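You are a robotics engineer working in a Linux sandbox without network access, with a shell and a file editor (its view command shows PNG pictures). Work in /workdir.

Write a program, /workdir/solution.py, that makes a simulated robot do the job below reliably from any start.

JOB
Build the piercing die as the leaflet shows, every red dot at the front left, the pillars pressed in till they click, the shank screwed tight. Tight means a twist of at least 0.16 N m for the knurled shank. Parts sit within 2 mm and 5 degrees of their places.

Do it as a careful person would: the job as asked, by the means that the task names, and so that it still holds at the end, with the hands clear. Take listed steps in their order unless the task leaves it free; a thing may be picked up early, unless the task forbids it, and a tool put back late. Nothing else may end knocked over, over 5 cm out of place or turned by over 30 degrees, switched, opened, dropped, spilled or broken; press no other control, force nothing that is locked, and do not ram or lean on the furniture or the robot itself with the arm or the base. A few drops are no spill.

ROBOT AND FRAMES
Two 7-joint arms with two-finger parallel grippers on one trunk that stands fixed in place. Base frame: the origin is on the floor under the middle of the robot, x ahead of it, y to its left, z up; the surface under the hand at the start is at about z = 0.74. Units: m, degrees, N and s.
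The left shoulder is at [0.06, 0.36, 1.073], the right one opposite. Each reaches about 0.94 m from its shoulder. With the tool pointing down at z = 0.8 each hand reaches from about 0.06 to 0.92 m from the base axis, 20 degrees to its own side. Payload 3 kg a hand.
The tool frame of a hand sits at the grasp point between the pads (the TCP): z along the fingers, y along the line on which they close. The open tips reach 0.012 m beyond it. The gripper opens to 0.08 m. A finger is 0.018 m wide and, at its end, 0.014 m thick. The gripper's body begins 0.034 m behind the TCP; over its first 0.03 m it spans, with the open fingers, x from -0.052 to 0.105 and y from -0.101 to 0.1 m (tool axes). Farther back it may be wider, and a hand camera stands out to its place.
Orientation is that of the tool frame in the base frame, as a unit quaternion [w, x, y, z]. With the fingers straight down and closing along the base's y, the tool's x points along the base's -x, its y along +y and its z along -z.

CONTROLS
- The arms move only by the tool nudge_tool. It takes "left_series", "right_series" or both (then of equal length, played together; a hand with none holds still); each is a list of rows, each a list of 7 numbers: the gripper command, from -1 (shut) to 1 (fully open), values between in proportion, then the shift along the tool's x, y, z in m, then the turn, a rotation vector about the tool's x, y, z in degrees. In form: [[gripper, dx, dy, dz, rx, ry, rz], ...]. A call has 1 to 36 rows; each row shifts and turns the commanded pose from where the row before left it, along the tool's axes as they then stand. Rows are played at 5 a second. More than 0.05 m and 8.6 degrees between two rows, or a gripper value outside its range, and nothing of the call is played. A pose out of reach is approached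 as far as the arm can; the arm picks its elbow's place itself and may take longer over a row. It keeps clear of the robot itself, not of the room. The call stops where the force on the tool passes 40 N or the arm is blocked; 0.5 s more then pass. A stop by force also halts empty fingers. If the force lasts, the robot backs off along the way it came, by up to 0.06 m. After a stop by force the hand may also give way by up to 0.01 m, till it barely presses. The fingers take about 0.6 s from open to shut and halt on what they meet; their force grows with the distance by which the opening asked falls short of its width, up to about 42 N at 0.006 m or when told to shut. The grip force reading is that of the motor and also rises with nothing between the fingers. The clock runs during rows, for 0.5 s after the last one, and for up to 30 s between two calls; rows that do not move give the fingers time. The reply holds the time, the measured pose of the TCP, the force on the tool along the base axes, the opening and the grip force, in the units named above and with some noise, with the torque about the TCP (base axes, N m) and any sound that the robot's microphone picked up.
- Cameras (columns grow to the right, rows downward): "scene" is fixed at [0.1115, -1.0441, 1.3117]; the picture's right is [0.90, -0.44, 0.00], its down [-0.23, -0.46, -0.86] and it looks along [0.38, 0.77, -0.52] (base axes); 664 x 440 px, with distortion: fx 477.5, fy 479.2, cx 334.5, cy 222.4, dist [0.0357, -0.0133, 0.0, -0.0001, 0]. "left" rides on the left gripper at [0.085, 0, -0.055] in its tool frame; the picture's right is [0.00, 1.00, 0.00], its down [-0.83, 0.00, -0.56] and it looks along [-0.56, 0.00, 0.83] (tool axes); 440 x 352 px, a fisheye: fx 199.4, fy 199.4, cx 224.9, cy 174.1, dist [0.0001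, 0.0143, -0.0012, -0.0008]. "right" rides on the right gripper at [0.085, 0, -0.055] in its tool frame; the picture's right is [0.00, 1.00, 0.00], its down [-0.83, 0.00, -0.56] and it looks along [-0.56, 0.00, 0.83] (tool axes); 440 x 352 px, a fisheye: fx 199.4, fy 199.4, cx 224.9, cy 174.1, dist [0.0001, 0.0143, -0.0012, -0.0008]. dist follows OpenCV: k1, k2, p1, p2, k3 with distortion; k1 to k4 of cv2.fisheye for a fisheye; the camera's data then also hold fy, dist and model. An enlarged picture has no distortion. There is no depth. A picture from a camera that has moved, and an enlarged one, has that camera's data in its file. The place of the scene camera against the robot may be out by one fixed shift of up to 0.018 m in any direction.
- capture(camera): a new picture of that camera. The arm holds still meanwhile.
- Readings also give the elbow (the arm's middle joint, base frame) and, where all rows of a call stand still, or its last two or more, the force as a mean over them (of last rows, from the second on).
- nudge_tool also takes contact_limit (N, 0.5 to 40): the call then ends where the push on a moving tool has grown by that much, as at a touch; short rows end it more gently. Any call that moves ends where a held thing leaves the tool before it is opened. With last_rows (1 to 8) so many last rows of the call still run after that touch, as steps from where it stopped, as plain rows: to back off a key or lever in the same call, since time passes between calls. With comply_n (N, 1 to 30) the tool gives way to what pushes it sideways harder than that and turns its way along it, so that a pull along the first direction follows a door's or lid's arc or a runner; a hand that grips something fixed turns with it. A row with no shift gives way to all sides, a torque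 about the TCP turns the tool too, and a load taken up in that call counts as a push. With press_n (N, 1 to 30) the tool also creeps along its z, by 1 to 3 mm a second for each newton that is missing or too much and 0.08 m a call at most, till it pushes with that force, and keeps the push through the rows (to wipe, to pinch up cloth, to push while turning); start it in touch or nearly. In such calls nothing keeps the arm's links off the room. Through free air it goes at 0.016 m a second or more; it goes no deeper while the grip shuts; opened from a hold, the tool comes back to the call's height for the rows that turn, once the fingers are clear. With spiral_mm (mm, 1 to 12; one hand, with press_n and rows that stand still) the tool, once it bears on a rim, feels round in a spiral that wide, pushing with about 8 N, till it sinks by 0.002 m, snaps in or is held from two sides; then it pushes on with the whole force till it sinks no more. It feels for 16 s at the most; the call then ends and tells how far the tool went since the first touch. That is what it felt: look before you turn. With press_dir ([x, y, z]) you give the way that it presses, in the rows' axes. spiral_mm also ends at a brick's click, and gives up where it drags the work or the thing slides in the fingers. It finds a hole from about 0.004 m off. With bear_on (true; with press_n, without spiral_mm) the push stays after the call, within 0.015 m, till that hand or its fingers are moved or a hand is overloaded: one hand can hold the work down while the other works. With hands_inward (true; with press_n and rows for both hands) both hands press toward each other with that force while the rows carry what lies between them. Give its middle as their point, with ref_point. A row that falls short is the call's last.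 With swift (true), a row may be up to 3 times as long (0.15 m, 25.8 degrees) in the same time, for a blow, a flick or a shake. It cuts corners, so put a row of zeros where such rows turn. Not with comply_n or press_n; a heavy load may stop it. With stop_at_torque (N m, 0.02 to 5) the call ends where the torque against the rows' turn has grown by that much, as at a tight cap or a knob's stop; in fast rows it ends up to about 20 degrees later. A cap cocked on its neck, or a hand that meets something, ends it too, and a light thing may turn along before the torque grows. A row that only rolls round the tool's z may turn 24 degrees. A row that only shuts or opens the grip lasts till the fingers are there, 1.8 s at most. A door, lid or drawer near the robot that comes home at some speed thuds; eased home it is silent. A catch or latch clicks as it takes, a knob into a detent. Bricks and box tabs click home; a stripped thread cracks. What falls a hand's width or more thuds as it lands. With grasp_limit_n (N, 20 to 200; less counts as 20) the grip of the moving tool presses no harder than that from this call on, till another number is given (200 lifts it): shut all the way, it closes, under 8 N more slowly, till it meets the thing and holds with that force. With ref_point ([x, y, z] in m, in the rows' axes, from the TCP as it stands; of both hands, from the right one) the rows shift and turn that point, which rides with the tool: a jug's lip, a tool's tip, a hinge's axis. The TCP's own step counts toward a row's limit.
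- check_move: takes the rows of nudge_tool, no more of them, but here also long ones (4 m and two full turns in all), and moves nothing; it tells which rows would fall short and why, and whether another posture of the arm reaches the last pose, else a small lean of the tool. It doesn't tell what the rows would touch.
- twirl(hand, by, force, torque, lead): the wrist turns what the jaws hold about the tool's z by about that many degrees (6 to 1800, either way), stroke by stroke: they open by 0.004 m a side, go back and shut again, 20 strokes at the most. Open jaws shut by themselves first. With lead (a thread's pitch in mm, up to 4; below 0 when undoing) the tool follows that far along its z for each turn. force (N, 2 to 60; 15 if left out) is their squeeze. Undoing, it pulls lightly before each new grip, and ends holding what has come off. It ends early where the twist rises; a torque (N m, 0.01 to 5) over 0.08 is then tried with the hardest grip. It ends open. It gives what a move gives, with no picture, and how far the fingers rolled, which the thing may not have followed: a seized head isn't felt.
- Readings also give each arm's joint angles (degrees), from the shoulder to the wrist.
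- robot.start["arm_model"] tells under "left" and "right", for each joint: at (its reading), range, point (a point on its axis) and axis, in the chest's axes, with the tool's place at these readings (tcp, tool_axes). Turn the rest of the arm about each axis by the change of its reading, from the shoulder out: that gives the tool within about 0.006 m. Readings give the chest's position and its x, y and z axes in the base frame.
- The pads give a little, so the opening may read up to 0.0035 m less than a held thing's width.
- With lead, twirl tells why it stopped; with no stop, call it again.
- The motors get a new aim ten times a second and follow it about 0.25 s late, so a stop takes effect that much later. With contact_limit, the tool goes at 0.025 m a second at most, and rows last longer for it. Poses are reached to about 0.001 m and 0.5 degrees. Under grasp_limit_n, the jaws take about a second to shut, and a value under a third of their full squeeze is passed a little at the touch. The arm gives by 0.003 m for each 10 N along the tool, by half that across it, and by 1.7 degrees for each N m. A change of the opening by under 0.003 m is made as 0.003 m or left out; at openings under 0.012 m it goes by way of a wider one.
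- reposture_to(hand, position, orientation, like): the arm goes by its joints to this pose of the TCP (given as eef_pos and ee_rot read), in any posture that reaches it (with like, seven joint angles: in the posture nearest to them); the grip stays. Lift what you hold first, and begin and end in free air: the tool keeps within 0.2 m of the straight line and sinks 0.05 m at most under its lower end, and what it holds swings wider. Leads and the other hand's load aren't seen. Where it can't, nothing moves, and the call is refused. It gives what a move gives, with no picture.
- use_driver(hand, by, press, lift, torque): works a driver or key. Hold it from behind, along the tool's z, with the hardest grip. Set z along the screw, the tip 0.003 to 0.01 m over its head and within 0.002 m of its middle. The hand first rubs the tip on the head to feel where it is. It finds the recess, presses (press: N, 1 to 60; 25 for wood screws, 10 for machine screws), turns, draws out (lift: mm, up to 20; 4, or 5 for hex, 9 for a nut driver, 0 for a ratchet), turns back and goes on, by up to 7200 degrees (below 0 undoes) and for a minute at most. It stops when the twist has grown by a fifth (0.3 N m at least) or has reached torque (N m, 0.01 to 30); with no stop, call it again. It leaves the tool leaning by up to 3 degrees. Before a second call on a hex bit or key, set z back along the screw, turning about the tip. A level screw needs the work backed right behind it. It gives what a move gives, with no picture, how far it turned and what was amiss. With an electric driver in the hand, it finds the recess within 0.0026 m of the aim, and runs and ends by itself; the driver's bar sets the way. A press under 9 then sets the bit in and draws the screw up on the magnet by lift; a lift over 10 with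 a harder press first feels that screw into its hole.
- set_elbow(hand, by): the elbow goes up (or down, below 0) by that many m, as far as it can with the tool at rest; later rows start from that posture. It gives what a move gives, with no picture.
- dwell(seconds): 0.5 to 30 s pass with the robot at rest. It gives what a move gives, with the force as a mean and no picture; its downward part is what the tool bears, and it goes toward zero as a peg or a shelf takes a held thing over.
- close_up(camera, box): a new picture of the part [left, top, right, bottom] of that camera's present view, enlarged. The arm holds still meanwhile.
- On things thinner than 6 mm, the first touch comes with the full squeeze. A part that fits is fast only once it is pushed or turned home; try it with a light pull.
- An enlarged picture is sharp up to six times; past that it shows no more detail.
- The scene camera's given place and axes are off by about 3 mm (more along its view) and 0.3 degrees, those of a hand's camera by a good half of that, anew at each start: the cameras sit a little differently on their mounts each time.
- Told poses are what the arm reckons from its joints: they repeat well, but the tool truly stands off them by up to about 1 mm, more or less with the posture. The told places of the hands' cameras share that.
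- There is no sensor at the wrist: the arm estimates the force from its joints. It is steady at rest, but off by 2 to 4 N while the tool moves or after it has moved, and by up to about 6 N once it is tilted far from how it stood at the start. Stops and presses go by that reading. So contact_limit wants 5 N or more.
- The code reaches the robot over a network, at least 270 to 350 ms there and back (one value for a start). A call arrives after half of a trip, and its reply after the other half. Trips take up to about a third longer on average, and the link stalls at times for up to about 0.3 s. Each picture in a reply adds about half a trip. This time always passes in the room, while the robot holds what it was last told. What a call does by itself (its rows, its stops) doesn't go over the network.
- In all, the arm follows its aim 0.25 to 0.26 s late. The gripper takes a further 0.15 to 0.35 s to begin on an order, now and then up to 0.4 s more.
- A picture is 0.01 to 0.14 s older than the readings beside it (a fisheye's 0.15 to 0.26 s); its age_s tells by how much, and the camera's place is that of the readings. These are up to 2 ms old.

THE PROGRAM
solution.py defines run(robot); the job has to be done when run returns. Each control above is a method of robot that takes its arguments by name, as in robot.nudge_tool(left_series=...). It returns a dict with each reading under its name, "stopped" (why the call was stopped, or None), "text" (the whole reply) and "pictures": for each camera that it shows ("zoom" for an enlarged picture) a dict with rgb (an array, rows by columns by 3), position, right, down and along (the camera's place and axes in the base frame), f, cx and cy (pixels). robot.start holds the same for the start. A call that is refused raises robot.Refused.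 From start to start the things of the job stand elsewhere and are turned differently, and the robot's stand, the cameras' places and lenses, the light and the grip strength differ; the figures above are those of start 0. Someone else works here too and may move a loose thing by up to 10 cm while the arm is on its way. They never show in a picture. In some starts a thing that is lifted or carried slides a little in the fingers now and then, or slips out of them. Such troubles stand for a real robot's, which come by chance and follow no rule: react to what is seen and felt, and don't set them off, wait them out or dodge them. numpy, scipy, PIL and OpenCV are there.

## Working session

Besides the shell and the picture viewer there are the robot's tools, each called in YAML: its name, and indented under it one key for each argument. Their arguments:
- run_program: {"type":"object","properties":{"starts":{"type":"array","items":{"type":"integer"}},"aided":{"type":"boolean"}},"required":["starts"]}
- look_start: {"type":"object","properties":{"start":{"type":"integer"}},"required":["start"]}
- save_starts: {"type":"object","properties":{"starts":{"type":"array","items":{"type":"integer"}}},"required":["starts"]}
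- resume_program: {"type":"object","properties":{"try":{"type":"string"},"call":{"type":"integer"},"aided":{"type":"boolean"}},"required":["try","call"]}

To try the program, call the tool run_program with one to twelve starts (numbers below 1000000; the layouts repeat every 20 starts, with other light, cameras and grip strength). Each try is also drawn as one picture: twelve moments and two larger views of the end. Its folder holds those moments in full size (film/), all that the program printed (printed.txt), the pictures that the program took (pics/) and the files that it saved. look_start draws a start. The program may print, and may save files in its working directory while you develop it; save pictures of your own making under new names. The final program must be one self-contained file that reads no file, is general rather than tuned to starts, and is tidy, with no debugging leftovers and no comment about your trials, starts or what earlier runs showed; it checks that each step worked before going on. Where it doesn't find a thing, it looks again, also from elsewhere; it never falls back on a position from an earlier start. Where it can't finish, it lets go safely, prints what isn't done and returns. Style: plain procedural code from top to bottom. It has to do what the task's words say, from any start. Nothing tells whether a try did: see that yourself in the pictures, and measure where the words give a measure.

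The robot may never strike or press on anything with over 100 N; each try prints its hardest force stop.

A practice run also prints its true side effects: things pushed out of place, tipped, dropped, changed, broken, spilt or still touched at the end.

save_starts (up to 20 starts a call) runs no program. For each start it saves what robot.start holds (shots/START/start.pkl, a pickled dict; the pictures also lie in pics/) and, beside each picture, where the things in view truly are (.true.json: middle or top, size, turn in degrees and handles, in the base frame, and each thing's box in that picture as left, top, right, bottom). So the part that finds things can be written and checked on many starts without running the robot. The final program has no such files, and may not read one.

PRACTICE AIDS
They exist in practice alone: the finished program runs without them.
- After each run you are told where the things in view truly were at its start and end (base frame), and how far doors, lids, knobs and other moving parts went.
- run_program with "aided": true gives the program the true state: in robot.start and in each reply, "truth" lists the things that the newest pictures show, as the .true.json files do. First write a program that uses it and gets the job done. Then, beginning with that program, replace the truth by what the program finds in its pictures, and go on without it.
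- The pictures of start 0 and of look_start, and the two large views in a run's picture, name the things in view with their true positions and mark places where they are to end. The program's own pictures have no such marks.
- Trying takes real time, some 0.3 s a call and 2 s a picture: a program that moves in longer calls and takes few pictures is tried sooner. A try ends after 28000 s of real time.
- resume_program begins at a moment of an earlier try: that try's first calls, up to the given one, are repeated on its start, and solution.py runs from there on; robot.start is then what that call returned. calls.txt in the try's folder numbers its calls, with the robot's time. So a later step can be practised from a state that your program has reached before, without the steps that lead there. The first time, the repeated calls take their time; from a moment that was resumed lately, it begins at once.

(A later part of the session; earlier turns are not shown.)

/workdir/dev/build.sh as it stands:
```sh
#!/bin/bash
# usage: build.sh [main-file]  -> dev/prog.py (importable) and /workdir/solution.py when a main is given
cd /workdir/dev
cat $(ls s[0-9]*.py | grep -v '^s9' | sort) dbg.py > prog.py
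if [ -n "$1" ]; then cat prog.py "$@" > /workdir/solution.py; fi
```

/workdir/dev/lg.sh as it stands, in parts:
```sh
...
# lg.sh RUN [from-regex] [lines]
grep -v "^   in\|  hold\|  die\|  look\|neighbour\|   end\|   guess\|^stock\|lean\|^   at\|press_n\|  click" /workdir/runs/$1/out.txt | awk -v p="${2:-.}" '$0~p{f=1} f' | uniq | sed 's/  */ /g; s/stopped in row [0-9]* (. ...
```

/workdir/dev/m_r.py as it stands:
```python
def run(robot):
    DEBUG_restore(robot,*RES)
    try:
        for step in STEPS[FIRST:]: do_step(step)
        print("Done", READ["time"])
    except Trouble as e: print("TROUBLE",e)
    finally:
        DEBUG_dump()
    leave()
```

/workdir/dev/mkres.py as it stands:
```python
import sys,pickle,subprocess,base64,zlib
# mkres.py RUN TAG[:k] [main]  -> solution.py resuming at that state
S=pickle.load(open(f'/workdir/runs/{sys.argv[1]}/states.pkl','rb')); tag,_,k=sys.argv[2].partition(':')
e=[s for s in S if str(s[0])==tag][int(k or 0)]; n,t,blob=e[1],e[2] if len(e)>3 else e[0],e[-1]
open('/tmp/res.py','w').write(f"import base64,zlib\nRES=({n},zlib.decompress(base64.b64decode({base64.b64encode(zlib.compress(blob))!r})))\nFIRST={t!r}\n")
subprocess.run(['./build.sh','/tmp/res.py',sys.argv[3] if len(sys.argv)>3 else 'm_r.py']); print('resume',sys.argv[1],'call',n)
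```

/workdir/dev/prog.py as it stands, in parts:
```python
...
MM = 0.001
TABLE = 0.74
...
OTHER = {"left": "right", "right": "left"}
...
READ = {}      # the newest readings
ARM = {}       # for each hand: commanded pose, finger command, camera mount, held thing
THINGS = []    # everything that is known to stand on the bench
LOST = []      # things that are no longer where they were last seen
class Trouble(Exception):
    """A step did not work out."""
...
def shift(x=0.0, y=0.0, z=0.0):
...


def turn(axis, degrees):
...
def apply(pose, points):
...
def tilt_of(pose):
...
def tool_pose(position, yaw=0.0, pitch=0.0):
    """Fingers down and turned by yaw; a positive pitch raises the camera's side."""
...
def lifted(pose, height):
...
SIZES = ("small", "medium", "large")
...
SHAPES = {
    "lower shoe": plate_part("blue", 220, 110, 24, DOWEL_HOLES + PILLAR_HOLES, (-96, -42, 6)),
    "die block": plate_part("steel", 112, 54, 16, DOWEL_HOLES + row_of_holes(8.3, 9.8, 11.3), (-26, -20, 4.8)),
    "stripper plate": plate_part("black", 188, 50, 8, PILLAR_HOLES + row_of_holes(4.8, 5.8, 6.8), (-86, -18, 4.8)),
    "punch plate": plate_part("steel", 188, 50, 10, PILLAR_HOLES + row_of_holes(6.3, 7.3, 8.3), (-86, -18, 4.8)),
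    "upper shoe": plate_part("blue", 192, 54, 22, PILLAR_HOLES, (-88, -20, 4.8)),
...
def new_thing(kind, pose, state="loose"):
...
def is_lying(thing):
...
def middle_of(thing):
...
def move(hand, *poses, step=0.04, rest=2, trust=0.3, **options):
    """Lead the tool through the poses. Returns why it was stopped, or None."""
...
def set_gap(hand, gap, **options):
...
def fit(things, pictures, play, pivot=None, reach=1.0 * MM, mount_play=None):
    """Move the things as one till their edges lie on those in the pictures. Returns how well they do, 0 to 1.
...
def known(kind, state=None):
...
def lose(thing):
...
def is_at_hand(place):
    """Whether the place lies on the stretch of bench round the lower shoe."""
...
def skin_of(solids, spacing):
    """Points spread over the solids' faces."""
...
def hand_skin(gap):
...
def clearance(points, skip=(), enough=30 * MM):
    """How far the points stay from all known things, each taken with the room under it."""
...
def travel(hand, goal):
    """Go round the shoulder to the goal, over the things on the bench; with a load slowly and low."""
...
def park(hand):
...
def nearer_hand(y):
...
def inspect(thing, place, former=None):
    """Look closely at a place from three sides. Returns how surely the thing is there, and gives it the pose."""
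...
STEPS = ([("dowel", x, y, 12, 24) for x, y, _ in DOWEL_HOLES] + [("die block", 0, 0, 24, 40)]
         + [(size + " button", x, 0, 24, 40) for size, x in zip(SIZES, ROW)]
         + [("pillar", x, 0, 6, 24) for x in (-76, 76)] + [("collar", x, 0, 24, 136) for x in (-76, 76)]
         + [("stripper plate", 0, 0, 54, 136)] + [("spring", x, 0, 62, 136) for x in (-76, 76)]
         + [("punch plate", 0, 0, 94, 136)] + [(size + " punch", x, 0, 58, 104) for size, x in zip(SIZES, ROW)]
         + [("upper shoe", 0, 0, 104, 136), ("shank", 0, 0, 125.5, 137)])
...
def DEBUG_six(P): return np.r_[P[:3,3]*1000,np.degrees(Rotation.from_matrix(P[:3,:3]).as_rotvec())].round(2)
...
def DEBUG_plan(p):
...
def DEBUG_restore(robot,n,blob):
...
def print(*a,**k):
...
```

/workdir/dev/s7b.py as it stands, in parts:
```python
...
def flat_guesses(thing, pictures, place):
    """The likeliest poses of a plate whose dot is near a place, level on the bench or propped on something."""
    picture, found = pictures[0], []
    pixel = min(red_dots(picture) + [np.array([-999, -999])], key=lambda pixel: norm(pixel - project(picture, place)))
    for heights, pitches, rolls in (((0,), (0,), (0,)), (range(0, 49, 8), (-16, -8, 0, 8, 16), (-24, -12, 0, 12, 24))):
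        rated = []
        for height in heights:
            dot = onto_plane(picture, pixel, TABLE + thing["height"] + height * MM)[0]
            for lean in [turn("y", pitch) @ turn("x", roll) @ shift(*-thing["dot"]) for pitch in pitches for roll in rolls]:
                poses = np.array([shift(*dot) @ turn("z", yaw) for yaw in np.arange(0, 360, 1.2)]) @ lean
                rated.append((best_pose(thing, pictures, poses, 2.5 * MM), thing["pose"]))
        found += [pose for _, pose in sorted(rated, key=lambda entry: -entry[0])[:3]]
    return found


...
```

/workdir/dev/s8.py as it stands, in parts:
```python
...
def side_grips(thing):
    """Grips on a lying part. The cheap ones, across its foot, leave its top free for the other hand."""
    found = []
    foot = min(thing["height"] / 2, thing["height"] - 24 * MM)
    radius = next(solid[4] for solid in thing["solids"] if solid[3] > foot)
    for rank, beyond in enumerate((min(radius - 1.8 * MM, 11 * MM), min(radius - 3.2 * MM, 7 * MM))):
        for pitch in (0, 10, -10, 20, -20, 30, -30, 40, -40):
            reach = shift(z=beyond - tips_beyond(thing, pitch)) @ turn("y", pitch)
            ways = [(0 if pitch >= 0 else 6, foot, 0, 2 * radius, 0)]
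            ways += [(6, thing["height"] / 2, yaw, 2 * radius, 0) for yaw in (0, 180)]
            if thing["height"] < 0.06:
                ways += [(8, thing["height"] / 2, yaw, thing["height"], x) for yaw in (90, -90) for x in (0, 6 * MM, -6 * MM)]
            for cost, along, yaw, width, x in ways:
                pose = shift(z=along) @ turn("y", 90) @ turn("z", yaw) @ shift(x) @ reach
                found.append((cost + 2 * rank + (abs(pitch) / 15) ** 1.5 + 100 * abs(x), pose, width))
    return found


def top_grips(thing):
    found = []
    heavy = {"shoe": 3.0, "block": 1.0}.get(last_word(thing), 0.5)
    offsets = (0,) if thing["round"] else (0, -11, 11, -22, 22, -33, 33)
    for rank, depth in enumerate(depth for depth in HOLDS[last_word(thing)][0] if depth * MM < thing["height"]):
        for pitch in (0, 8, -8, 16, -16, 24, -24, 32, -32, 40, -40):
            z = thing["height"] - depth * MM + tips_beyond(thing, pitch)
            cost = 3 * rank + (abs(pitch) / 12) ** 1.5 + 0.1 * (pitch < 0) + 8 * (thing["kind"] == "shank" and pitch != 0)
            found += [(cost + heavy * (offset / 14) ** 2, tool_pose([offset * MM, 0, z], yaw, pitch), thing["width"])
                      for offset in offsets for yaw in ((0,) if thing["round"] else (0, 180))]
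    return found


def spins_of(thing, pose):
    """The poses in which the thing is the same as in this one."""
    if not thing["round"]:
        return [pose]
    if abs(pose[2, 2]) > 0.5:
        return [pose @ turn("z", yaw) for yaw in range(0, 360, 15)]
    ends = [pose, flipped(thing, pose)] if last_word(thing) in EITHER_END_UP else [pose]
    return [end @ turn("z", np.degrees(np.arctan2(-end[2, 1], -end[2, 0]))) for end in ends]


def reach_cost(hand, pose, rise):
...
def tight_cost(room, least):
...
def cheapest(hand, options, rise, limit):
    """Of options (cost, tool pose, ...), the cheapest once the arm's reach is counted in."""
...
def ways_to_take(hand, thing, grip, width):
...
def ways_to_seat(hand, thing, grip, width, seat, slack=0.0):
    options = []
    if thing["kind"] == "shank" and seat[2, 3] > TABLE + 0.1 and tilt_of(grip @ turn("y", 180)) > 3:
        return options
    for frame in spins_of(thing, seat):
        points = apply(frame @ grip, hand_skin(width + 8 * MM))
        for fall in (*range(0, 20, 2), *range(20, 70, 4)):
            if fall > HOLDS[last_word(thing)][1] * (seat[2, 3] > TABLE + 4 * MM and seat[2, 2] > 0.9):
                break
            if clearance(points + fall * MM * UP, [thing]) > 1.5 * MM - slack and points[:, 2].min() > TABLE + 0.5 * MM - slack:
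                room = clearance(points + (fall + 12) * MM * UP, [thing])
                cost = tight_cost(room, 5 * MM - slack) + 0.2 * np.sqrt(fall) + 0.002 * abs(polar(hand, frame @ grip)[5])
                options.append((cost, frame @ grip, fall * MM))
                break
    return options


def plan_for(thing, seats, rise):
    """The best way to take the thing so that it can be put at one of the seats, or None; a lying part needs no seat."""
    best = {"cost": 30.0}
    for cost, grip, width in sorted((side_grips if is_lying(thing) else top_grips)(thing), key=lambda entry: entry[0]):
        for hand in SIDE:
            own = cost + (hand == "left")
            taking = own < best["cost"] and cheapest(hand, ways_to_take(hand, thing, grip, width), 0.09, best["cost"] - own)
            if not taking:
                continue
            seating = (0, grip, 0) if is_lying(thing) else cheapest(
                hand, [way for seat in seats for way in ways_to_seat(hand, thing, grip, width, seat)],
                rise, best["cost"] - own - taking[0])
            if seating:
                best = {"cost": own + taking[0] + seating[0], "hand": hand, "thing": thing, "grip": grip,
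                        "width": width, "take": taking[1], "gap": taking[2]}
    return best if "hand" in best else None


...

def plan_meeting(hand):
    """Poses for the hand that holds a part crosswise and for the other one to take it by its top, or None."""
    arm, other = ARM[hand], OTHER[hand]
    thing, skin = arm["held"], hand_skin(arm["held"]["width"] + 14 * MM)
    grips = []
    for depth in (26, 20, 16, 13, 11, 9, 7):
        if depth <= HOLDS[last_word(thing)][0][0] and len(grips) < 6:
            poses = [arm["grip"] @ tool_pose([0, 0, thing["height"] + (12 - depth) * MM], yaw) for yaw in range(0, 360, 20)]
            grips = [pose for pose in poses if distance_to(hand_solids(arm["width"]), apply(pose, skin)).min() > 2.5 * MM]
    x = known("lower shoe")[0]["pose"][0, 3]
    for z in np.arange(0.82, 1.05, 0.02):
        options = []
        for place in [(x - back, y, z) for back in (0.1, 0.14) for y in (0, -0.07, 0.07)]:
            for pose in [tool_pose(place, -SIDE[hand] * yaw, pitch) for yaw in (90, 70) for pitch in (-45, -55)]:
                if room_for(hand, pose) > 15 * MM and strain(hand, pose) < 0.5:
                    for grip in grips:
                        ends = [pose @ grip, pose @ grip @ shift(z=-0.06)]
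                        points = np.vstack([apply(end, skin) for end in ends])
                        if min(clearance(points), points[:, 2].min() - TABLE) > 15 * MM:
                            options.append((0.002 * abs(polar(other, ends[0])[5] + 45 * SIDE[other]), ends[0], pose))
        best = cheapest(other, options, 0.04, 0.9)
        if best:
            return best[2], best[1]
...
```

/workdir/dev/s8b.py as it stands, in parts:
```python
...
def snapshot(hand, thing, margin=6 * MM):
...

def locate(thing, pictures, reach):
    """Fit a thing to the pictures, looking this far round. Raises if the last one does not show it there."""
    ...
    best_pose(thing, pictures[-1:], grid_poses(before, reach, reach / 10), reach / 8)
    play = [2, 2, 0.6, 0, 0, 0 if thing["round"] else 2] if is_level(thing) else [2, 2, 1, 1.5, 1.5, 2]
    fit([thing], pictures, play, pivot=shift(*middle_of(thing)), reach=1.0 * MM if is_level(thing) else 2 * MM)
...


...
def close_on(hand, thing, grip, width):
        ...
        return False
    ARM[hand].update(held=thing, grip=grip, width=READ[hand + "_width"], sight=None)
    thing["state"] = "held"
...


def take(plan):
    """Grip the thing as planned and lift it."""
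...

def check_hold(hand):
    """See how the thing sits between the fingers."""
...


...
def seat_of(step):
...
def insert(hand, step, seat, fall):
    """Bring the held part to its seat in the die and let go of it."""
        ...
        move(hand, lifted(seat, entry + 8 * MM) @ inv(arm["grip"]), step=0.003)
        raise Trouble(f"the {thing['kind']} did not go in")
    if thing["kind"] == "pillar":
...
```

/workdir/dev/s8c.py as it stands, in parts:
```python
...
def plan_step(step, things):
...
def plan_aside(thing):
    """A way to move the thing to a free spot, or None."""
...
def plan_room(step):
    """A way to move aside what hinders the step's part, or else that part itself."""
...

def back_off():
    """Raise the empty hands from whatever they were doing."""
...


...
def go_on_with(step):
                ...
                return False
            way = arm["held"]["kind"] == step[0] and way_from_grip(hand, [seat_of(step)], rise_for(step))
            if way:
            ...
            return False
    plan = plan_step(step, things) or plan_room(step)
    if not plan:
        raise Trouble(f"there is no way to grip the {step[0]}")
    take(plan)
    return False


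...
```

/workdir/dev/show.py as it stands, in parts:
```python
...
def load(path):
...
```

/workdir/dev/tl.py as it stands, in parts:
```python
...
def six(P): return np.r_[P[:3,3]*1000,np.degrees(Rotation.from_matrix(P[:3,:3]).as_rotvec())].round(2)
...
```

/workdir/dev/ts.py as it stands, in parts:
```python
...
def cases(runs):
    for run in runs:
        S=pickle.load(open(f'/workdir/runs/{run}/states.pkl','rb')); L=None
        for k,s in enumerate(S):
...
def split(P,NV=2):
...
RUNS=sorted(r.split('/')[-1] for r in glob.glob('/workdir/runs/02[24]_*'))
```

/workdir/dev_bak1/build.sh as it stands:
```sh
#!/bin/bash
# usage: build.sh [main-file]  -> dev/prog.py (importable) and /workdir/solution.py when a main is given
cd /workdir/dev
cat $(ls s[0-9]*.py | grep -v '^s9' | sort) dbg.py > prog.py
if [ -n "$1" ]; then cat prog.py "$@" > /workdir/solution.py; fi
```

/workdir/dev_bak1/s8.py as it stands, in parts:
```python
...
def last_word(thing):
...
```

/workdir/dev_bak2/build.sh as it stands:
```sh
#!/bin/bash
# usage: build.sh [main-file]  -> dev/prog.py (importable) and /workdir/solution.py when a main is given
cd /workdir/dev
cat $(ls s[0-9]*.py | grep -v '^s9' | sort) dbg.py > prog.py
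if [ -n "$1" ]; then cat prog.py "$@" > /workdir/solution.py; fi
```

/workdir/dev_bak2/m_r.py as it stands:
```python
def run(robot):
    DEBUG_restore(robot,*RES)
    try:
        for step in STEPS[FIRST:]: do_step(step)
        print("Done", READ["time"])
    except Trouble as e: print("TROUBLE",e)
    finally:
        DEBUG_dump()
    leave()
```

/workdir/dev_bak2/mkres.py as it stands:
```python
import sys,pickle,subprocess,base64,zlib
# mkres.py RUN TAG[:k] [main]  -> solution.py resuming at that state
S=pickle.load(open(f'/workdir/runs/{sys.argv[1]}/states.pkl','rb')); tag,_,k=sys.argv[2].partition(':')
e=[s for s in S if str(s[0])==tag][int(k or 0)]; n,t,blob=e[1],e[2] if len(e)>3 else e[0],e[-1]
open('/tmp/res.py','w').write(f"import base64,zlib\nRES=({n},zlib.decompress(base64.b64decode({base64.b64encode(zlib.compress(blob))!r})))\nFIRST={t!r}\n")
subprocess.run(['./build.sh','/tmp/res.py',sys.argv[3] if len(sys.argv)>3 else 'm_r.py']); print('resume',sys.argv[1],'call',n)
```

```bash
cd /workdir/dev; python3 -c "
import json,glob
f=sorted(glob.glob('/workdir/shots/0/pics/*scene*.true.json'))[0]
d=json.load(open(f)); d=d if isinstance(d,list) else d.get('things',d)
for t in d: print({k:v for k,v in t.items() if k not in('box',)})
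" | cut -c1-200; cd ../runs; grep -c "not where it was\|has been moved" 02*/out.txt 02[01]*/printed.txt; ls 022_start101; grep -h "  die" 02[24]*/out.txt | awk '{print $2}' | sort -n | head -5
```

```text
{'name': 'dowel', 'centre': [0.565, 0.013, 0.775], 'size': [0.012, 0.012, 0.028], 'yaw': -90.0, 'tilt': 0, 'foot_top_z': [0.761, 0.789]}
{'name': 'stop collar', 'centre': [0.423, 0.256, 0.755], 'size': [0.03, 0.03, 0.03], 'yaw': 135.0, 'tilt': 0, 'foot_top_z': [0.74, 0.77]}
{'name': 'pillar spring', 'centre': [0.63, -0.477, 0.756], 'size': [0.03, 0.03, 0.032], 'yaw': -127.0, 'tilt': 0, 'foot_top_z': [0.74, 0.772]}
{'name': 'dowel', 'centre': [0.565, -0.033, 0.775], 'size': [0.012, 0.012, 0.028], 'yaw': -90.0, 'tilt': 0, 'foot_top_z': [0.761, 0.789]}
{'name': 'stop collar', 'centre': [0.392, -0.059, 0.755], 'size': [0.03, 0.03, 0.03], 'yaw': 1.0, 'tilt': 0, 'foot_top_z': [0.74, 0.77]}
{'name': 'pillar spring', 'centre': [0.43, -0.678, 0.756], 'size': [0.03, 0.03, 0.032], 'yaw': 24.0, 'tilt': 0, 'foot_top_z': [0.74, 0.772]}
{'name': 'small die button', 'centre': [0.387, -0.338, 0.753], 'size': [0.014, 0.014, 0.026], 'yaw': -46.0, 'tilt': 0, 'foot_top_z': [0.74, 0.766]}
{'name': 'small punch', 'centre': [0.598, -0.692, 0.768], 'size': [0.016, 0.016, 0.056], 'yaw': -162.0, 'tilt': 0, 'foot_top_z': [0.74, 0.796]}
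{'name': 'medium die button', 'centre': [0.342, -0.349, 0.753], 'size': [0.017, 0.017, 0.026], 'yaw': 123.0, 'tilt': 0, 'foot_top_z': [0.74, 0.766]}
{'name': 'medium punch', 'centre': [0.518, -0.39, 0.768], 'size': [0.018, 0.018, 0.056], 'yaw': 0.0, 'tilt': 0, 'foot_top_z': [0.74, 0.796]}
{'name': 'large die button', 'centre': [0.321, -0.561, 0.753], 'size': [0.02, 0.02, 0.026], 'yaw': -2.0, 'tilt': 0, 'foot_top_z': [0.74, 0.766]}
{'name': 'large punch', 'centre': [0.322, -0.263, 0.768], 'size': [0.02, 0.02, 0.056], 'yaw': -40.0, 'tilt': 0, 'foot_top_z': [0.74, 0.796]}
{'name': 'die block', 'centre': [0.376, -0.145, 0.748], 'size': [0.112, 0.054, 0.016], 'yaw': -164.0, 'tilt': 0, 'foot_top_z': [0.74, 0.756]}
{'name': 'stripper plate', 'centre': [0.377, 0.058, 0.744], 'size': [0.188, 0.05, 0.008], 'yaw': 139.0, 'tilt': 0, 'foot_top_z': [0.74, 0.748]}
{'name': 'punch plate', 'centre': [0.385, -0.494, 0.745], 'size': [0.188, 0.05, 0.01], 'yaw': -85.0, 'tilt': 0, 'foot_top_z': [0.74, 0.75]}
{'name': 'upper die shoe', 'centre': [0.462, -0.488, 0.756], 'size': [0.192, 0.054, 0.033], 'yaw': -90.0, 'tilt': 0, 'foot_top_z': [0.74, 0.773]}
021_start3/out.txt:8
021_start5/out.txt:0
021_start6/out.txt:0
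021_start8/out.txt:1
022_start101/out.txt:0
022_start106/out.txt:1
022_start118/out.txt:0
023_start118/out.txt:0
024_start122/out.txt:3
024_start124/out.txt:0
024_start127/out.txt:1
024_start129/out.txt:0
024_start131/out.txt:0
024_start133/out.txt:1
020_start3/printed.txt:0
020_start5/printed.txt:0
021_start3/printed.txt:8
021_start5/printed.txt:0
021_start6/printed.txt:0
021_start8/printed.txt:1
calls.txt
film
film.png
log.pkl
moves.txt
out.txt
pics
printed.txt
solution.py
state.pkl
states.pkl
0.43
0.43
0.43
0.44
0.44
```

```bash
cd /workdir/dev; python3 - <<'E'
def sub(f,a,b,n=1):
    s=open(f).read(); assert s.count(a)>=1,(f,a); open(f,'w').write(s.replace(a,b) if n==0 else s.replace(a,b,n))
# size check
sub('s8b.py','''def locate(thing, pictures, reach):''','''def check_size(thing, pictures):
    """Make sure that a button or punch is not its like of another size. If it is, the two change names."""
    kind, pose = thing["kind"], thing["pose"]
    likes = [other for other in THINGS + LOST if other["state"] == "loose" and last_word(other) == last_word(thing)]
    scores = []
    for name in [other["kind"] for other in likes]:
        thing.update(SHAPES[name], kind=name, pose=pose)
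        score = fit([thing], pictures, [2, 2, 2 * is_lying(thing), 0, 0, 0], pivot=shift(*middle_of(thing)), reach=1.5 * MM)
        scores.append(score * (1.25 if name == kind else 1))
    thing.update(SHAPES[kind], kind=kind, pose=pose)
    print("  size", np.round(scores, 2))  # DEBUG
    other = likes[np.argmax(scores)]
    if other is not thing and max(scores) > 0.3:
        thing.update(SHAPES[other["kind"]], kind=other["kind"])
        other.update(SHAPES[kind], kind=kind)
        raise Trouble(f"the {kind} was mistaken for the {thing['kind']}")


def locate(thing, pictures, reach):''')
sub('s8b.py','''    play = [2, 2, 0.6, 0, 0, 0 if thing["round"] else 2] if is_level''','''    if thing["kind"].startswith(SIZES):
        check_size(thing, pictures)
    play = [2, 2, 0.6, 0, 0, 0 if thing["round"] else 2] if is_level''')
# grips
sub('s8.py','''            if thing["height"] < 0.06:
''','''            if thing["height"] > 0.06:
                ways += [(4 + yaw / 45 + 50 * abs(x), foot + x, yaw, 2 * radius, 0)
                         for x in (-0.04, -0.02, 0.02, 0.04) for yaw in (0, 180)]
            else:
''')
sub('s8.py','''    heavy = {"shoe": 3.0, "block": 1.0}.get(last_word(thing), 0.5)
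    offsets = (0,) if thing["round"] else (0, -11, 11, -22, 22, -33, 33)
''','''    heavy = 50.0 if thing["round"] else {"shoe": 3.0, "block": 1.0}.get(last_word(thing), 0.5)
    offsets = (0, -5, 5) if thing["round"] else (0, -11, 11, -22, 22, -33, 33)
''')
sub('s8.py','''    if thing["kind"] == "shank" and seat[2, 3] > TABLE + 0.1 and tilt_of(grip @ turn("y", 180)) > 3:
''','''    off_axis = tilt_of(grip @ turn("y", 180)) > 3 or norm(grip[:2, 3]) > 3 * MM
    if thing["kind"] == "shank" and seat[2, 3] > TABLE + 0.1 and off_axis:
''')
sub('s8.py','''def spins_of(''','''def grips_on(thing):
    return sorted((side_grips if is_lying(thing) else top_grips)(thing), key=lambda entry: entry[0])


def spins_of(''')
sub('s8.py','''in sorted((side_grips if is_lying(thing) else top_grips)(thing), key=lambda entry: entry[0]):
        for hand''','''in grips_on(thing):
        for hand''')
sub('s8.py','''def plan_meeting(hand):''','''def ways_to_drag(thing):
    """The shifts along which a hemmed-in thing can slide to where the fingers get round it, shortest first."""
    start, skin = thing["pose"], apply(thing["pose"], skin_of(thing["solids"], 6 * MM))
    along = start[:3, 2 if is_lying(thing) else 0] * [1, 1, 0]
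    least = min(clearance(skin, [thing]), 2 * MM) - 1.5 * MM
    for length in (0.03, 0.06, 0.09, 0.13):
        for angle in (0, 180) if is_lying(thing) else (90, -90, 0, 180, 45, -45, 135, -135):
            way = apply(turn("z", angle), along / norm(along) * length)
            if is_at_hand(middle_of(thing) + 2 * way) and all(clearance(skin + share * way, [thing]) > least
                                                              for share in np.linspace(0.1, 1, 10)):
                thing["pose"] = shift(*way) @ start
                freed = any(ways_to_take("right", thing, grip, width) for cost, grip, width in grips_on(thing) if cost < 6.5)
                thing["pose"] = start
                if freed:
                    yield way


def plan_drag(thing):
    """The hand, its pose with the shut finger tips on the thing, and the shift that pulls the thing clear; or None."""
    top = np.r_[middle_of(thing)[:2], middle_of(thing)[2] + (thing["radius"] if is_lying(thing) else thing["height"] / 2)]
    top[2] += thing["solids"][:, 3].max() - thing["height"]
    for way in ways_to_drag(thing):
        for hand in (nearer_hand(top[1]), OTHER[nearer_hand(top[1])]):
            options = []
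            for pitch in (0, 12, -12, 24, -24, 36, -36):
                for yaw in range(0, 360, 30):
                    pose = tool_pose(top, yaw, pitch) @ shift(9 * MM * np.sign(pitch), 0, -12 * MM)
                    room = min(clearance(apply(pose, hand_skin(0)) + share * way, [thing]) for share in (0, 0.5, 1))
                    if room > 1.5 * MM:
                        options.append((tight_cost(room, 0) + abs(pitch) / 6 + reach_cost(hand, shift(*way) @ pose, 0), pose))
            best = cheapest(hand, options, 0.05, 99)
            if best:
                return hand, best[1], way
    return None


def plan_meeting(hand):''')
sub('s8b.py','''def check_hold(hand):''','''def drag(thing, hand, pose, way):
    """Pull the thing along the bench under the shut finger tips."""
    arm, before = ARM[hand], middle_of(thing)
    print("drag", thing["kind"], hand, DEBUG_six(pose), way, READ["time"])  # DEBUG
    park(OTHER[hand])
    set_gap(hand, 0.0)
    travel(hand, lifted(pose, 0.05))
    locate(thing, [snapshot(hand, thing, 14 * MM)], 8 * MM)
    pose = shift(*(middle_of(thing) - before)) @ pose
    move(hand, lifted(pose, 10 * MM), step=0.01, contact_limit=9)
    move(hand, lifted(pose, -6 * MM), step=0.002, contact_limit=7)
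    press = {"press_n": 8 if thing["round"] else 20, "press_dir": (-pose[2, :3]).tolist()}
    move(hand, arm["aim"], rest=6, **press)
    move(hand, shift(*way) @ arm["aim"], step=0.004, **press)
    move(hand, lifted(arm["aim"], 0.05), step=0.01)
    thing["pose"] = shift(*way) @ thing["pose"]
    thing.pop("stood", None)
    lose(thing)


def check_hold(hand):''')
sub('s8b.py','''        raise Trouble(f"the {thing['kind']} did not go in")''','''        arm["misses"] += 1
        raise Trouble(f"the {thing['kind']} did not go in")''')
sub('s8b.py','''width=READ[hand + "_width"], sight=None)''','''width=READ[hand + "_width"], sight=None, misses=0)''')
sub('s8c.py','''            way = arm["held"]["kind"] == step[0] and way_from_grip''','''            way = arm["held"]["kind"] == step[0] and arm["misses"] < 2 and way_from_grip''')
sub('s8c.py','''    plan = plan_step(step, things) or plan_room(step)
    if not plan:
        raise Trouble(f"there is no way to grip the {step[0]}")
    take(plan)
    return False
''','''    hindrances = in_the_way(step)
    plan = plan_aside(hindrances[0]) if hindrances else plan_step(step, things) or plan_room(step)
    if plan:
        take(plan)
        return False
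    for thing in hindrances[:1] or things:
        plan = plan_drag(thing)
        if plan:
            drag(thing, *plan)
            return False
    for thing in hindrances[:1] or things:
        thing.pop("stood", None)
        lose(thing)
    raise Trouble(f"there is no way to grip the {step[0]}")
''')
sub('s8c.py','''def back_off():''','''def in_the_way(step):
    """The loose parts of other steps that lie where this one's part is to go."""
    points = apply(seat_of(step), skin_of(SHAPES[step[0]]["solids"], 6 * MM))
    return [thing for thing in THINGS if thing["state"] == "loose" and thing["kind"] != step[0]
            and clearance(points, [other for other in THINGS if other is not thing]) < 5 * MM]


def back_off():''')
sub('s7b.py','''(((0,), (0,), (0,)), (range''','''(((0, 24, 136), (0,), (0,)), (range''')
E
./build.sh; cat > /tmp/c.py <<'E'
import sys; sys.path.insert(0,'/workdir/dev')
from ts import *
import io,contextlib,time
# size check on logged looks
worst=[]
for run in RUNS:
    L=load('/workdir/runs/'+run); S=pickle.load(open(f'/workdir/runs/{run}/states.pkl','rb')); DEBUG_restore(None,0,S[0][-1])
    for k,p in enumerate(L):
        tag=str(p.get('tag'))
        if tag.startswith('look') and tag.split()[1] in SIZES:
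            kind=tag[5:]; THINGS[:]=[new_thing(a,c,b) for a,b,c in p['things']]; LOST.clear()
            t=known(kind)[0]
            for o in THINGS:
                if last_word(o)==last_word(t): o['state']='loose'
            b=io.StringIO()
            with contextlib.redirect_stdout(b):
                try: check_size(t,[p])
                except Trouble as e: print(e)
            txt=b.getvalue(); sc=sorted(np.array(txt.split('[')[1].split(']')[0].split(),float))
            worst.append((round(sc[-1]/1.25/max(sc[-2],.01),2),run[-3:],k,kind,is_lying(t),txt.strip().replace('\n',' ')))
print(len(worst)); 
for w in sorted(worst)[:8]+[w for w in worst if 'mistaken' in w[-1]]: print(w)
E
python3 /tmp/c.py
```

```text
116
(np.float64(0.0), '106', 92, 'large button', False, 'size [0. 0. 0.]')
(np.float64(0.8), '127', 82, 'small button', False, 'size [0.   0.   0.01]')
(np.float64(0.82), '131', 117, 'small button', True, 'size [0.25 0.44 0.43] the small button was mistaken for the medium button')
(np.float64(0.88), '118', 107, 'large button', True, 'size [0.42 0.37 0.46]')
(np.float64(0.95), '131', 116, 'small button', True, 'size [0.21 0.45 0.38] the small button was mistaken for the medium button')
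(np.float64(1.0), '133', 115, 'large button', False, 'size [0.04 0.03 0.05]')
(np.float64(1.01), '118', 105, 'large button', True, 'size [0.27 0.27 0.34]')
(np.float64(1.12), '122', 113, 'medium button', True, 'size [0.32 0.25 0.45]')
(np.float64(1.33), '131', 105, 'small button', False, 'size [0.36 0.16 0.6 ] the small button was mistaken for the medium button')
(np.float64(1.23), '131', 106, 'small button', False, 'size [0.37 0.19 0.57] the small button was mistaken for the medium button')
(np.float64(0.95), '131', 116, 'small button', True, 'size [0.21 0.45 0.38] the small button was mistaken for the medium button')
(np.float64(0.82), '131', 117, 'small button', True, 'size [0.25 0.44 0.43] the small button was mistaken for the medium button')
```

```bash
cd /workdir/dev; sed -i 's/score \* (1.25 if name == kind else 1)/score * (1.5 if name == kind else 1)/' s8b.py; ./build.sh; cat > /tmp/c.py <<'E'
import sys; sys.path.insert(0,'/workdir/dev')
from ts import *
import time
for run in ('024_start129','024_start133','024_start127','024_start131','024_start124'):
    i=int(run.split('start')[1]); S=pickle.load(open(f'/workdir/runs/{run}/states.pkl','rb'))
    print(run,[(s[0],s[1],s[2]) for s in S[-4:]])
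    DEBUG_restore(None,0,S[-1][-1]); st=pickle.load(open(f'/workdir/runs/{run}/state.pkl','rb'))
    THINGS[:]=[new_thing(k,P,s) for k,s,P in st['things']]; step=STEPS[S[-1][2]]
    things=known(step[0],'loose'); t0=time.time()
    p=plan_step(step,things); print(step,len(things),p and DEBUG_plan(p),time.time()-t0)
    if not p and things:
        t0=time.time(); p=plan_room(step); print(p and DEBUG_plan(p),time.time()-t0); t0=time.time()
        d=plan_drag(things[0]); print(six(things[0]['pose']),d and (d[0],six(d[1]),d[2]),time.time()-t0)
E
python3 /tmp/c.py; tail -3 ../runs/024_start1{24,27,29,31,33}/printed.txt | cut -c1-150
```

```text
024_start129 [('seat', 191, 1), (2, 207, 2), ('drop', 218, 2), ('search', 221, 2)]
('die block', 0, 0, 24, 40) 1 None 4.203380823135376
None 63.22806096076965
[ 449.78 -103.39  740.      0.      0.     -0.88] ('right', array([ 449.78, -103.39,  768.  , -127.28,  127.28,    0.  ]), array([ 0.03  , -0.0005,  0.    ])) 0.6429708003997803
024_start133 [('seat', 520, 9), (10, 541, 10), ('drop', 549, 10), ('search', 552, 10)]
('stripper plate', 0, 0, 54, 136) 1 None 1.0283172130584717
None 19.992866277694702
[ 513.47 -153.49  740.      0.      0.     -0.86] ('right', array([ 513.47, -153.49,  760.  , -155.88,   90.  ,    0.  ]), array([ 0.03  , -0.0005,  0.    ])) 0.5118463039398193
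024_start127 [('search', 516, 7), ('search', 536, 7), ('search', 557, 7), ('search', 578, 7)]
('pillar', 76, 0, 6, 24) 0 None 1.3113021850585938e-05
024_start131 [('drop', 435, 6), ('search', 438, 6), ('seat', 496, 6), (7, 516, 7)]
('pillar', 76, 0, 6, 24) 1 left cost 8.5 grip [-6.2  0.  45. ] pitch -80 yaw -61 gap 36 t=1180 pic 0 0.7603533267974854
024_start124 [('search', 464, 6), ('meet', 501, 6), ('seat', 518, 6), (7, 538, 7)]
('pillar', 76, 0, 6, 24) 1 left cost 8.2 grip [-6.2  0.  45. ] pitch -80 yaw -67 gap 36 t=1187 pic 0 0.6796948909759521tail: option used in invalid context -- 3
```

```bash
cd /workdir/dev; cat m_t.py; sed 's/STEPS\[FIRST:\]/STEPS[FIRST:FIRST+1]/' m_r.py > m_1.py; python3 mkres.py 024_start129 search:-1 m_1.py
```

```text
def run(robot):
    DEBUG_restore(robot,*RES)
    try:
        go_on_with(STEPS[FIRST]); 
        go_on_with(STEPS[FIRST]); 
    except Trouble as e: print("TROUBLE",e)
    finally:
        DEBUG_dump()
resume 024_start129 call 221
```

resume_program:
  try: "024_start129"
  call: 221

```text
start 129: the program ran to its end; ended at 820 s after 109 calls; force stops 2, the hardest at 40 N; side effects: none; picture: runs/025_start129/film.png
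truly, at the start (base frame, m): dowel middle [0.515, 0.013, 0.775], turned -90.0 degrees; stop collar middle [0.637, 0.189, 0.755], turned 39.0 degrees; pillar spring middle [0.51, -0.743, 0.756], turned 174.0 degrees; dowel middle [0.515, -0.033, 0.775], turned -90.0 degrees; stop collar middle [0.366, -0.208, 0.755], turned 99.0 degrees; pillar spring middle [0.328, -0.683, 0.756], turned 107.0 degrees; small die button middle [0.364, -0.076, 0.753], turned 168.0 degrees; small punch middle [0.564, -0.226, 0.768], turned 59.0 degrees; medium die button middle [0.294, -0.261, 0.753], turned 31.0 degrees; medium punch middle [0.59, -0.455, 0.768], turned -39.0 degrees; large die button middle [0.56, -0.377, 0.753], turned -73.0 degrees; large punch middle [0.371, -0.322, 0.768], turned 75.0 degrees; die block middle [0.333, 0.03, 0.748], turned 110.0 degrees; stripper plate middle [0.357, 0.247, 0.744], turned 103.0 degrees; punch plate middle [0.313, -0.495, 0.745], turned -101.0 degrees; upper die shoe middle [0.407, -0.484, 0.756], turned -92.0 degrees
truly, at the end (base frame, m): dowel middle [0.486, -0.288, 0.766], turned 83.0 degrees; stop collar middle [0.637, 0.189, 0.755], turned 39.0 degrees; pillar spring middle [0.51, -0.743, 0.756], turned 174.0 degrees; dowel middle [0.461, -0.197, 0.766], turned -53.0 degrees; stop collar middle [0.366, -0.208, 0.755], turned 99.0 degrees; pillar spring middle [0.328, -0.683, 0.756], turned 107.0 degrees; small die button middle [0.364, -0.076, 0.753], turned 168.0 degrees; small punch middle [0.564, -0.226, 0.768], turned 59.0 degrees; medium die button middle [0.294, -0.261, 0.753], turned 31.0 degrees; medium punch middle [0.59, -0.455, 0.768], turned -39.0 degrees; large die button middle [0.56, -0.377, 0.753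], turned -73.0 degrees; large punch middle [0.371, -0.322, 0.768], turned 75.0 degrees; die block middle [0.475, -0.242, 0.772], turned -90.0 degrees; stripper plate middle [0.357, 0.247, 0.744], turned 103.0 degrees; punch plate middle [0.313, -0.495, 0.745], turned -101.0 degrees; upper die shoe middle [0.407, -0.484, 0.756], turned -92.0 degrees
Done 809.5
```

```bash
cd /workdir/dev; grep -v "   guess\|neighbour" ../runs/025_start129/out.txt | sed 's/  */ /g; s/stopped in row [0-9]* (.* hand)://; s/ T \[[^]]*\]//' | cut -c1-200 | head -70
```

```text
 inspect [ 423. -123. 756.] 0.69 502.1
 search die block 0.69 [ 449.83 -103.8 740. 0. 0. -0.89]
drag die block right [ 449.83 -103.8 768. -127.28 127.28 0. ] [ 0.03 -0.0005 0. ] 502.1
 look 0.78 [-0.25 -0.16 0.24 0. 0. -0.01]
 545.9 right {'contact_limit': 7} err [ 0.5 -0.6 6.2] [ 0. -0.2 0.1] F [0.6, 0.8, 1.3] w 0.0 q [ 15 25 14 141 -22 16 -40]  F changed by as much as was a {}
 548.1 right {'press_n': 20, 'press_dir': [1.2246467991473532e-16, -0.0, 1.0]} err [ 0. -0.1 -0.1] [-0. 0. 0.] F [-4.7, -2.8, 19.9] w 0.0 q [ 15 25 14 141 -22 16 -40] {}
 550.7 right {'press_n': 20, 'press_dir': [1.2246467991473532e-16, -0.0, 1.0]} err [-3.7 0.9 0.2] [ 0.2 0.4 -0.6] F [-2.1, -0.9, 1.8] w 0.0005 q [ 14 27 14 137 -22 18 -42]  F passed its limit at 40 N 
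 inspect [ 445. -122. 756.] 0.72 566.8
 search die block 0.72 [ 472.12 -103.47 740. 0. 0. -1.72]
drag die block right [ 472.12 -103.47 768. -127.28 127.28 0. ] [ 0.03 -0.0009 0. ] 566.8
 look 0.78 [-0.08 -0.34 0.22 0. 0. 0.04]
 609.5 right {'contact_limit': 7} err [0.5 0.3 6.1] [-0.4 -0.2 -0.1] F [0.0, 0.7, 1.5] w 0.0 q [ 12 27 16 137 -23 18 -42]  F changed by as much as was a {}
 611.8 right {'press_n': 20, 'press_dir': [1.2246467991473532e-16, -0.0, 1.0]} err [ 0.8 -0.2 0. ] [0.4 0.1 0.1] F [-3.6, -2.5, 21.2] w 0.0 q [ 13 27 16 137 -23 18 -41] {}
 613.0 right {'press_n': 20, 'press_dir': [1.2246467991473532e-16, -0.0, 1.0]} err [-29.5 0.4 0.1] [-0.2 0.2 0.2] F [-0.6, -0.2, 1.5] w 0.0 q [ 13 27 16 137 -23 18 -41]  F passed its limit at 40 N (t 
 inspect [ 445. -122. 756.] 0.7 629.1
 search die block 0.7 [ 472.27 -103.57 740. 0. 0. -1.72]
drag die block right [ 472.27 -103.57 768. -127.28 127.28 0. ] [ 0.03 -0.0009 0. ] 629.1
 look 0.78 [-0.47 -0.15 0.32 0. 0. 0.04]
 671.9 right {'contact_limit': 7} err [ 1. -0.1 6.3] [ 0. -0.2 0.3] F [0.4, 1.0, 0.5] w 0.0 q [ 12 27 16 137 -24 18 -40]  F changed by as much as was a {}
 674.1 right {'press_n': 20, 'press_dir': [1.2246467991473532e-16, -0.0, 1.0]} err [ 0.3 0. -0.2] [ 0.2 0.2 -0. ] F [-3.5, -4.0, 20.8] w 0.0 q [ 12 27 16 137 -24 18 -40] {}
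 676.9 right {'press_n': 20, 'press_dir': [1.2246467991473532e-16, -0.0, 1.0]} err [-3.5 0.4 -0.3] [-0.3 0. 0. ] F [-11.3, -2.7, 20.4] w 0.0 q [ 11 30 16 133 -24 20 -43] {}
 inspect [ 470. -123. 756.] 0.71 692.9
 search die block 0.71 [ 496.29 -104.08 740. 0. 0. -1.47]
drag die block right [ 496.29 -104.08 768. -127.28 127.28 0. ] [ 0.03 -0.0008 0. ] 692.9
 look 0.78 [ 0. -0.33 0.27 0. 0. -0.05]
 735.7 right {'contact_limit': 7} err [ 0.4 -0.3 5.9] [-0.1 0.1 -0.2] F [0.1, 0.8, 0.9] w 0.0 q [ 10 29 17 133 -25 20 -42]  F changed by as much as was a {}
 737.9 right {'press_n': 20, 'press_dir': [1.2246467991473532e-16, -0.0, 1.0]} err [ 0.4 0.1 -0.1] [ 0.2 -0.1 0. ] F [-3.9, -4.2, 20.7] w 0.0002 q [ 10 30 17 133 -25 20 -42] {}
 740.8 right {'press_n': 20, 'press_dir': [1.2246467991473532e-16, -0.0, 1.0]} err [ 0.5 -0. 0.2] [ 0. -0. -0.2] F [-4.1, -3.2, 19.2] w 0.0002 q [ 9 32 17 128 -24 23 -45] {}
 inspect [ 500. -124. 756.] 0.7 756.9
 search die block 0.7 [ 526.88 -104.84 740. 0. 0. -1.36]
take die block right cost 6.2 grip [33. 0. 14.] pitch -0 yaw 179 gap 72 t=757 pic 29
 look 0.67 [-0.5 0.11 0.13 0. -0. -0.06]
 look 0.64 [ 0.04 -0.07 0.11 -0. 0. 0.01]
 hold 0.68 [-0.49 -0.12 -0.24 0.06 -0.06 -0.25] 0.054
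put ('die block', 0, 0, 24, 40) right 90 0.0 780.1 32
 hold 0.74 [-0.03 -0.01 -0.01 -0.05 0.08 0.02] 0.054
 die 0.69 [ 1.51 -0.21 0.14 0. 0. -0.2 ]
 hold 0.75 [-0.05 0. 0.02 -0.04 0.01 0. ] 0.054
 die 0.64 [ 1.47 -0.17 0.08 0. 0. -0.23]
 in 17.5 [0. 0. 0.] [-0.2 1.3 17.7]
 in 16.3 [-0.3 0.3 0.1] [-0.3 0.2 16.5]
 in 15.1 [ 0.6 -0.5 -0.2] [ 0.1 -0.1 14.8]
 in 13.9 [ 0.2 -0.4 -0.2] [ 0.2 0.3 14. ]
 in 12.7 [-0.2 0.3 0.4] [ 0.1 -0.2 12.3]
 in 11.5 [-0.4 0. -0.5] [-0.5 0.1 11.4]
 in 10.3 [-0.1 0.5 -0.3] [ 0.1 0.2 10.2]
 in 9.1 [-0.7 0.1 -0.3] [-0.3 0.8 8.8]
 in 3.1 [-1.9 -0.8 0.1] [0. 0.5 3. ]
 end -1.5 [-1.8 -0.9 5.1] [0. 0.5 0.3]
 after die block 0.74 [0.74 0.23 0.34]
Done 809.5
```

```bash
cd /workdir/dev; python3 - <<'E'
s=open('s8b.py').read()
s=s.replace('''step=0.004, **press)''','''step=0.004, contact_limit=25, **press)''')
open('s8b.py','w').write(s)
E
grep -B7 -A3 "short:" ../runs/024_start122/out.txt | sed 's/  */ /g; s/ T \[[^]]*\]//' | cut -c1-260 | head -30; grep -c "short:" ../runs/02[24]*/out.txt; grep -h "click" ../runs/02[124]*/out.txt
```

```text
 in 5.1 [ 1.2 0.5 -0.7] [0.6 0.5 4.9]
 in -0.9 [2.6 0.5 4.2] [1. 0.6 1.2]
 in -0.9 [2.1 0.6 4.7] [0.5 0.6 1.1]
 in -0.9 [2.2 0.7 4.8] [0.2 0.7 1.1]
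 end -1.5 [1.1 0.7 6.9] [0.1 0.5 1.1]
 1019.6 right {'press_n': 30, 'press_dir': [0.00046885320993969153, 0.0066609797284147764, 0.9999777055143382]} err [0.2 0.2 1.5] [-0.2 -0.4 -0.1] F [-7.4, -5.7, 28.0] w 0.018 q [ 2 24 24 123 -17 36 7] {'heard': 'snap'}
 click True [2.09 0.05 0.01]
 short: t_width: 0.0308 | left_grip_force: 0.1 | right_eef_pos: [0.5749, -0.1145, 0.8764] | right_force: [0.1, 0.1, 0.1] | right_mean force: [0.07, 0.07, 0.16] | right_torque: [-0.01, 0.22, 0.08] | right_width: 0.0269 | right_grip_force: 0.1 | right joints all
 after pillar 0.53 [ 0.63 -0.12 0.33]
take pillar right cost 0.7 grip [ 0. 0. 112.1] pitch -8 yaw 45 gap 36 t=1027 pic 162
 look 0.59 [-0.09 -0.55 0.21 0. 0. -0. ]
--
 in -0.9 [-0.7 -0.5 6.8] [-0.3 0.1 1.9]
 in -0.9 [-0.6 -0.6 6.7] [-0.4 0.2 1.9]
 in -0.9 [-0.6 -0.7 6.7] [-0.6 0.3 1.9]
 in -0.9 [-0.4 -0.6 6.5] [-0.6 0.3 1.9]
 end -1.5 [-0.3 -0.7 6.6] [-0.6 0.3 1.9]
 1189.5 right {'press_n': 30, 'press_dir': [-0.0008467686378730052, -0.0004779654601307029, 0.9999995272658349]} err [ 1.3 -0.2 2. ] [ 0.1 -0.5 0.2] F [-6.0, -1.0, 28.2] w 0.0177 q [ 29 17 -18 132 10 31 -7] {'heard': 'snap'}
 click True [-1.94 1.3 0.53]
 short: _width: 0.0264 | left_grip_force: 0.1 | right_eef_pos: [0.5751, -0.2654, 0.8769] | right_force: [1.3, 2.2, -0.3] | right_mean force: [1.24, 2.15, -0.14] | right_torque: [-0.31, 0.3, 0.11] | right_width: 0.0267 | right_grip_force: 0.0 | right joints all
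 after pillar 0.52 [0.42 0.31 0.95]
take collar right cost 1.9 grip [ 0. 0. 22.] pitch -0 yaw 0 gap 48 t=1197 pic 183
 look 0.62 [ 0.52 -1.15 -0.52 0. 0. -0. ]
../runs/022_start101/out.txt:0
../runs/022_start106/out.txt:0
../runs/022_start118/out.txt:0
../runs/024_start122/out.txt:2
../runs/024_start124/out.txt:1
../runs/024_start127/out.txt:1
../runs/024_start129/out.txt:0
../runs/024_start131/out.txt:1
../runs/024_start133/out.txt:2
  click True [ 0.87  0.18 -0.51]
  click True [ 2.37 -0.11  1.01]
  click True [ 1.99  0.6  -0.07]
  click True [ 0.61 -0.25  0.75]
  click True [ 0.76  0.05 -0.79]
  click True [ 0.28 -0.45  1.04]
  click True [ 1.29 -0.38  0.43]
  click True [ 0.79 -0.54 -0.68]
  click True [ 1.7  -0.01  0.65]
  click True [ 2.43 -0.2  -0.1 ]
  click True [ 1.01  0.36 -0.59]
  click True [ 1.34 -0.05  0.83]
  click True [ 1.35 -0.05  1.08]
  click True [ 1.24 -0.14 -0.82]
  click True [2.09 0.05 0.01]
  click True [-1.94  1.3   0.53]
  click True [-1.45 -0.41  0.17]
  click True [ 2.49 -0.02 -0.25]
  click True [ 0.65 -0.3   0.81]
  click True [ 2.5  -0.28  0.6 ]
  click True [ 0.98 -0.39 -0.01]
```

```bash
cd /workdir/dev; grep -A4 "^1019.6\|^1189.5" ../runs/024_start122/moves.txt | sed 's/  */ /g; s/ T \[[^]]*\]//; s/.press_dir[^}]*//' | cut -c1-200;  grep -A3 "press_n" ../runs/022_start101/moves.txt | sed 's/  */ /g; s/ T \[[^]]*\]//; s/.press_dir[^}]*//' | cut -c1-200
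```

```text
1019.6 right {'press_n': 30, } err [0.2 0.2 1.5] [-0.2 -0.4 -0.1] F [-7.4, -5.7, 28.0] w 0.018 q [ 2 24 24 123 -17 36 7] {'heard': 'snap'}
1022.3 right {} err [-0.1 -0.1 0. ] [ 0. -0. 0.] F [1.3, -0.1, 0.4] w 0.0269 q [ 2 24 24 123 -17 35 7] {}
1024.3 right {} err [ -0.1 -0.4 -12.6] [ 0. -0. 0.] F [0.1, 0.1, 0.1] w 0.0269 q [ 1 22 25 123 -15 37 6] {}
1027.0 right {} err [ 0.4 -0.3 0.5] [-0. 0. 0.] F [1.7, 0.5, -0.3] w 0.0269 q [ -1 16 27 122 -11 43 3] {}
1031.8 right {} err [-0.2 0.9 -0.2] [0. 0.2 0. ] F [1.4, 0.1, -0.2] w 0.036 q [ 26 46 26 74 -22 57 10] {}
--
1189.5 right {'press_n': 30, } err [ 1.3 -0.2 2. ] [ 0.1 -0.5 0.2] F [-6.0, -1.0, 28.2] w 0.0177 q [ 29 17 -18 132 10 31 -7] {'heard': 'snap'}
1192.2 right {} err [-1. -0.2 0.1] [ 0. -0. 0.1] F [1.4, 1.5, 0.1] w 0.0267 q [ 29 17 -18 133 10 31 -6] {}
1194.3 right {} err [ -1.4 0.2 -13.8] [ 0.2 0.4 -0. ] F [1.3, 2.2, -0.3] w 0.0267 q [ 29 15 -18 133 8 33 -5] {}
1196.8 right {} err [ 0.1 -0.3 0.5] [ 0. -0. 0.] F [1.6, 0.4, -1.0] w 0.0267 q [ 30 8 -20 132 4 40 -2] {}
1215.9 right {} err [-1.4 -0.6 0.7] [-0. 0.3 -0.3] F [1.5, -0.2, -1.2] w 0.0477 q [ 46 22 -8 127 6 32 32] {}
534.1 right {'press_n': 30, } err [1.3 1. 2.1] [ 0.1 -0.4 -0.2] F [-10.4, -3.7, 28.3] w 0.0181 {'heard': 'snap'}
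536.7 right {} err [-0.5 -0.5 0. ] [-0.1 -0.1 0. ] F [-1.2, 0.2, 1.3] w 0.027 {}
538.8 right {} err [ -0.8 -0.9 -14. ] [ 0. 0.4 -0. ] F [-2.0, 1.0, 1.7] w 0.027 {}
541.5 right {} err [-0. -0.3 0.5] [0. 0. 0.] F [-1.2, 0.3, 1.0] w 0.027 {}
--
596.8 right {'press_n': 30, } err [1.3 0.1 1.4] [-0. -0.6 -0. ] F [-6.4, -2.6, 26.6] w 0.0181 {'heard': 'snap'}
599.7 right {} err [ 0. -0.1 0. ] [ 0. -0.2 -0. ] F [-0.6, -0.1, 1.1] w 0.027 {}
601.8 right {} err [ -1.7 0.1 -13.5] [ 0.2 0.4 -0. ] F [-0.6, -0.5, -0.5] w 0.027 {}
604.5 right {} err [ 0.1 -0.3 0.3] [-0. -0. 0.] F [-0.6, 0.9, 1.3] w 0.027 {}
```

```bash
cd /workdir/dev; ./build.sh m_d.py
```

```text
(no output)
```

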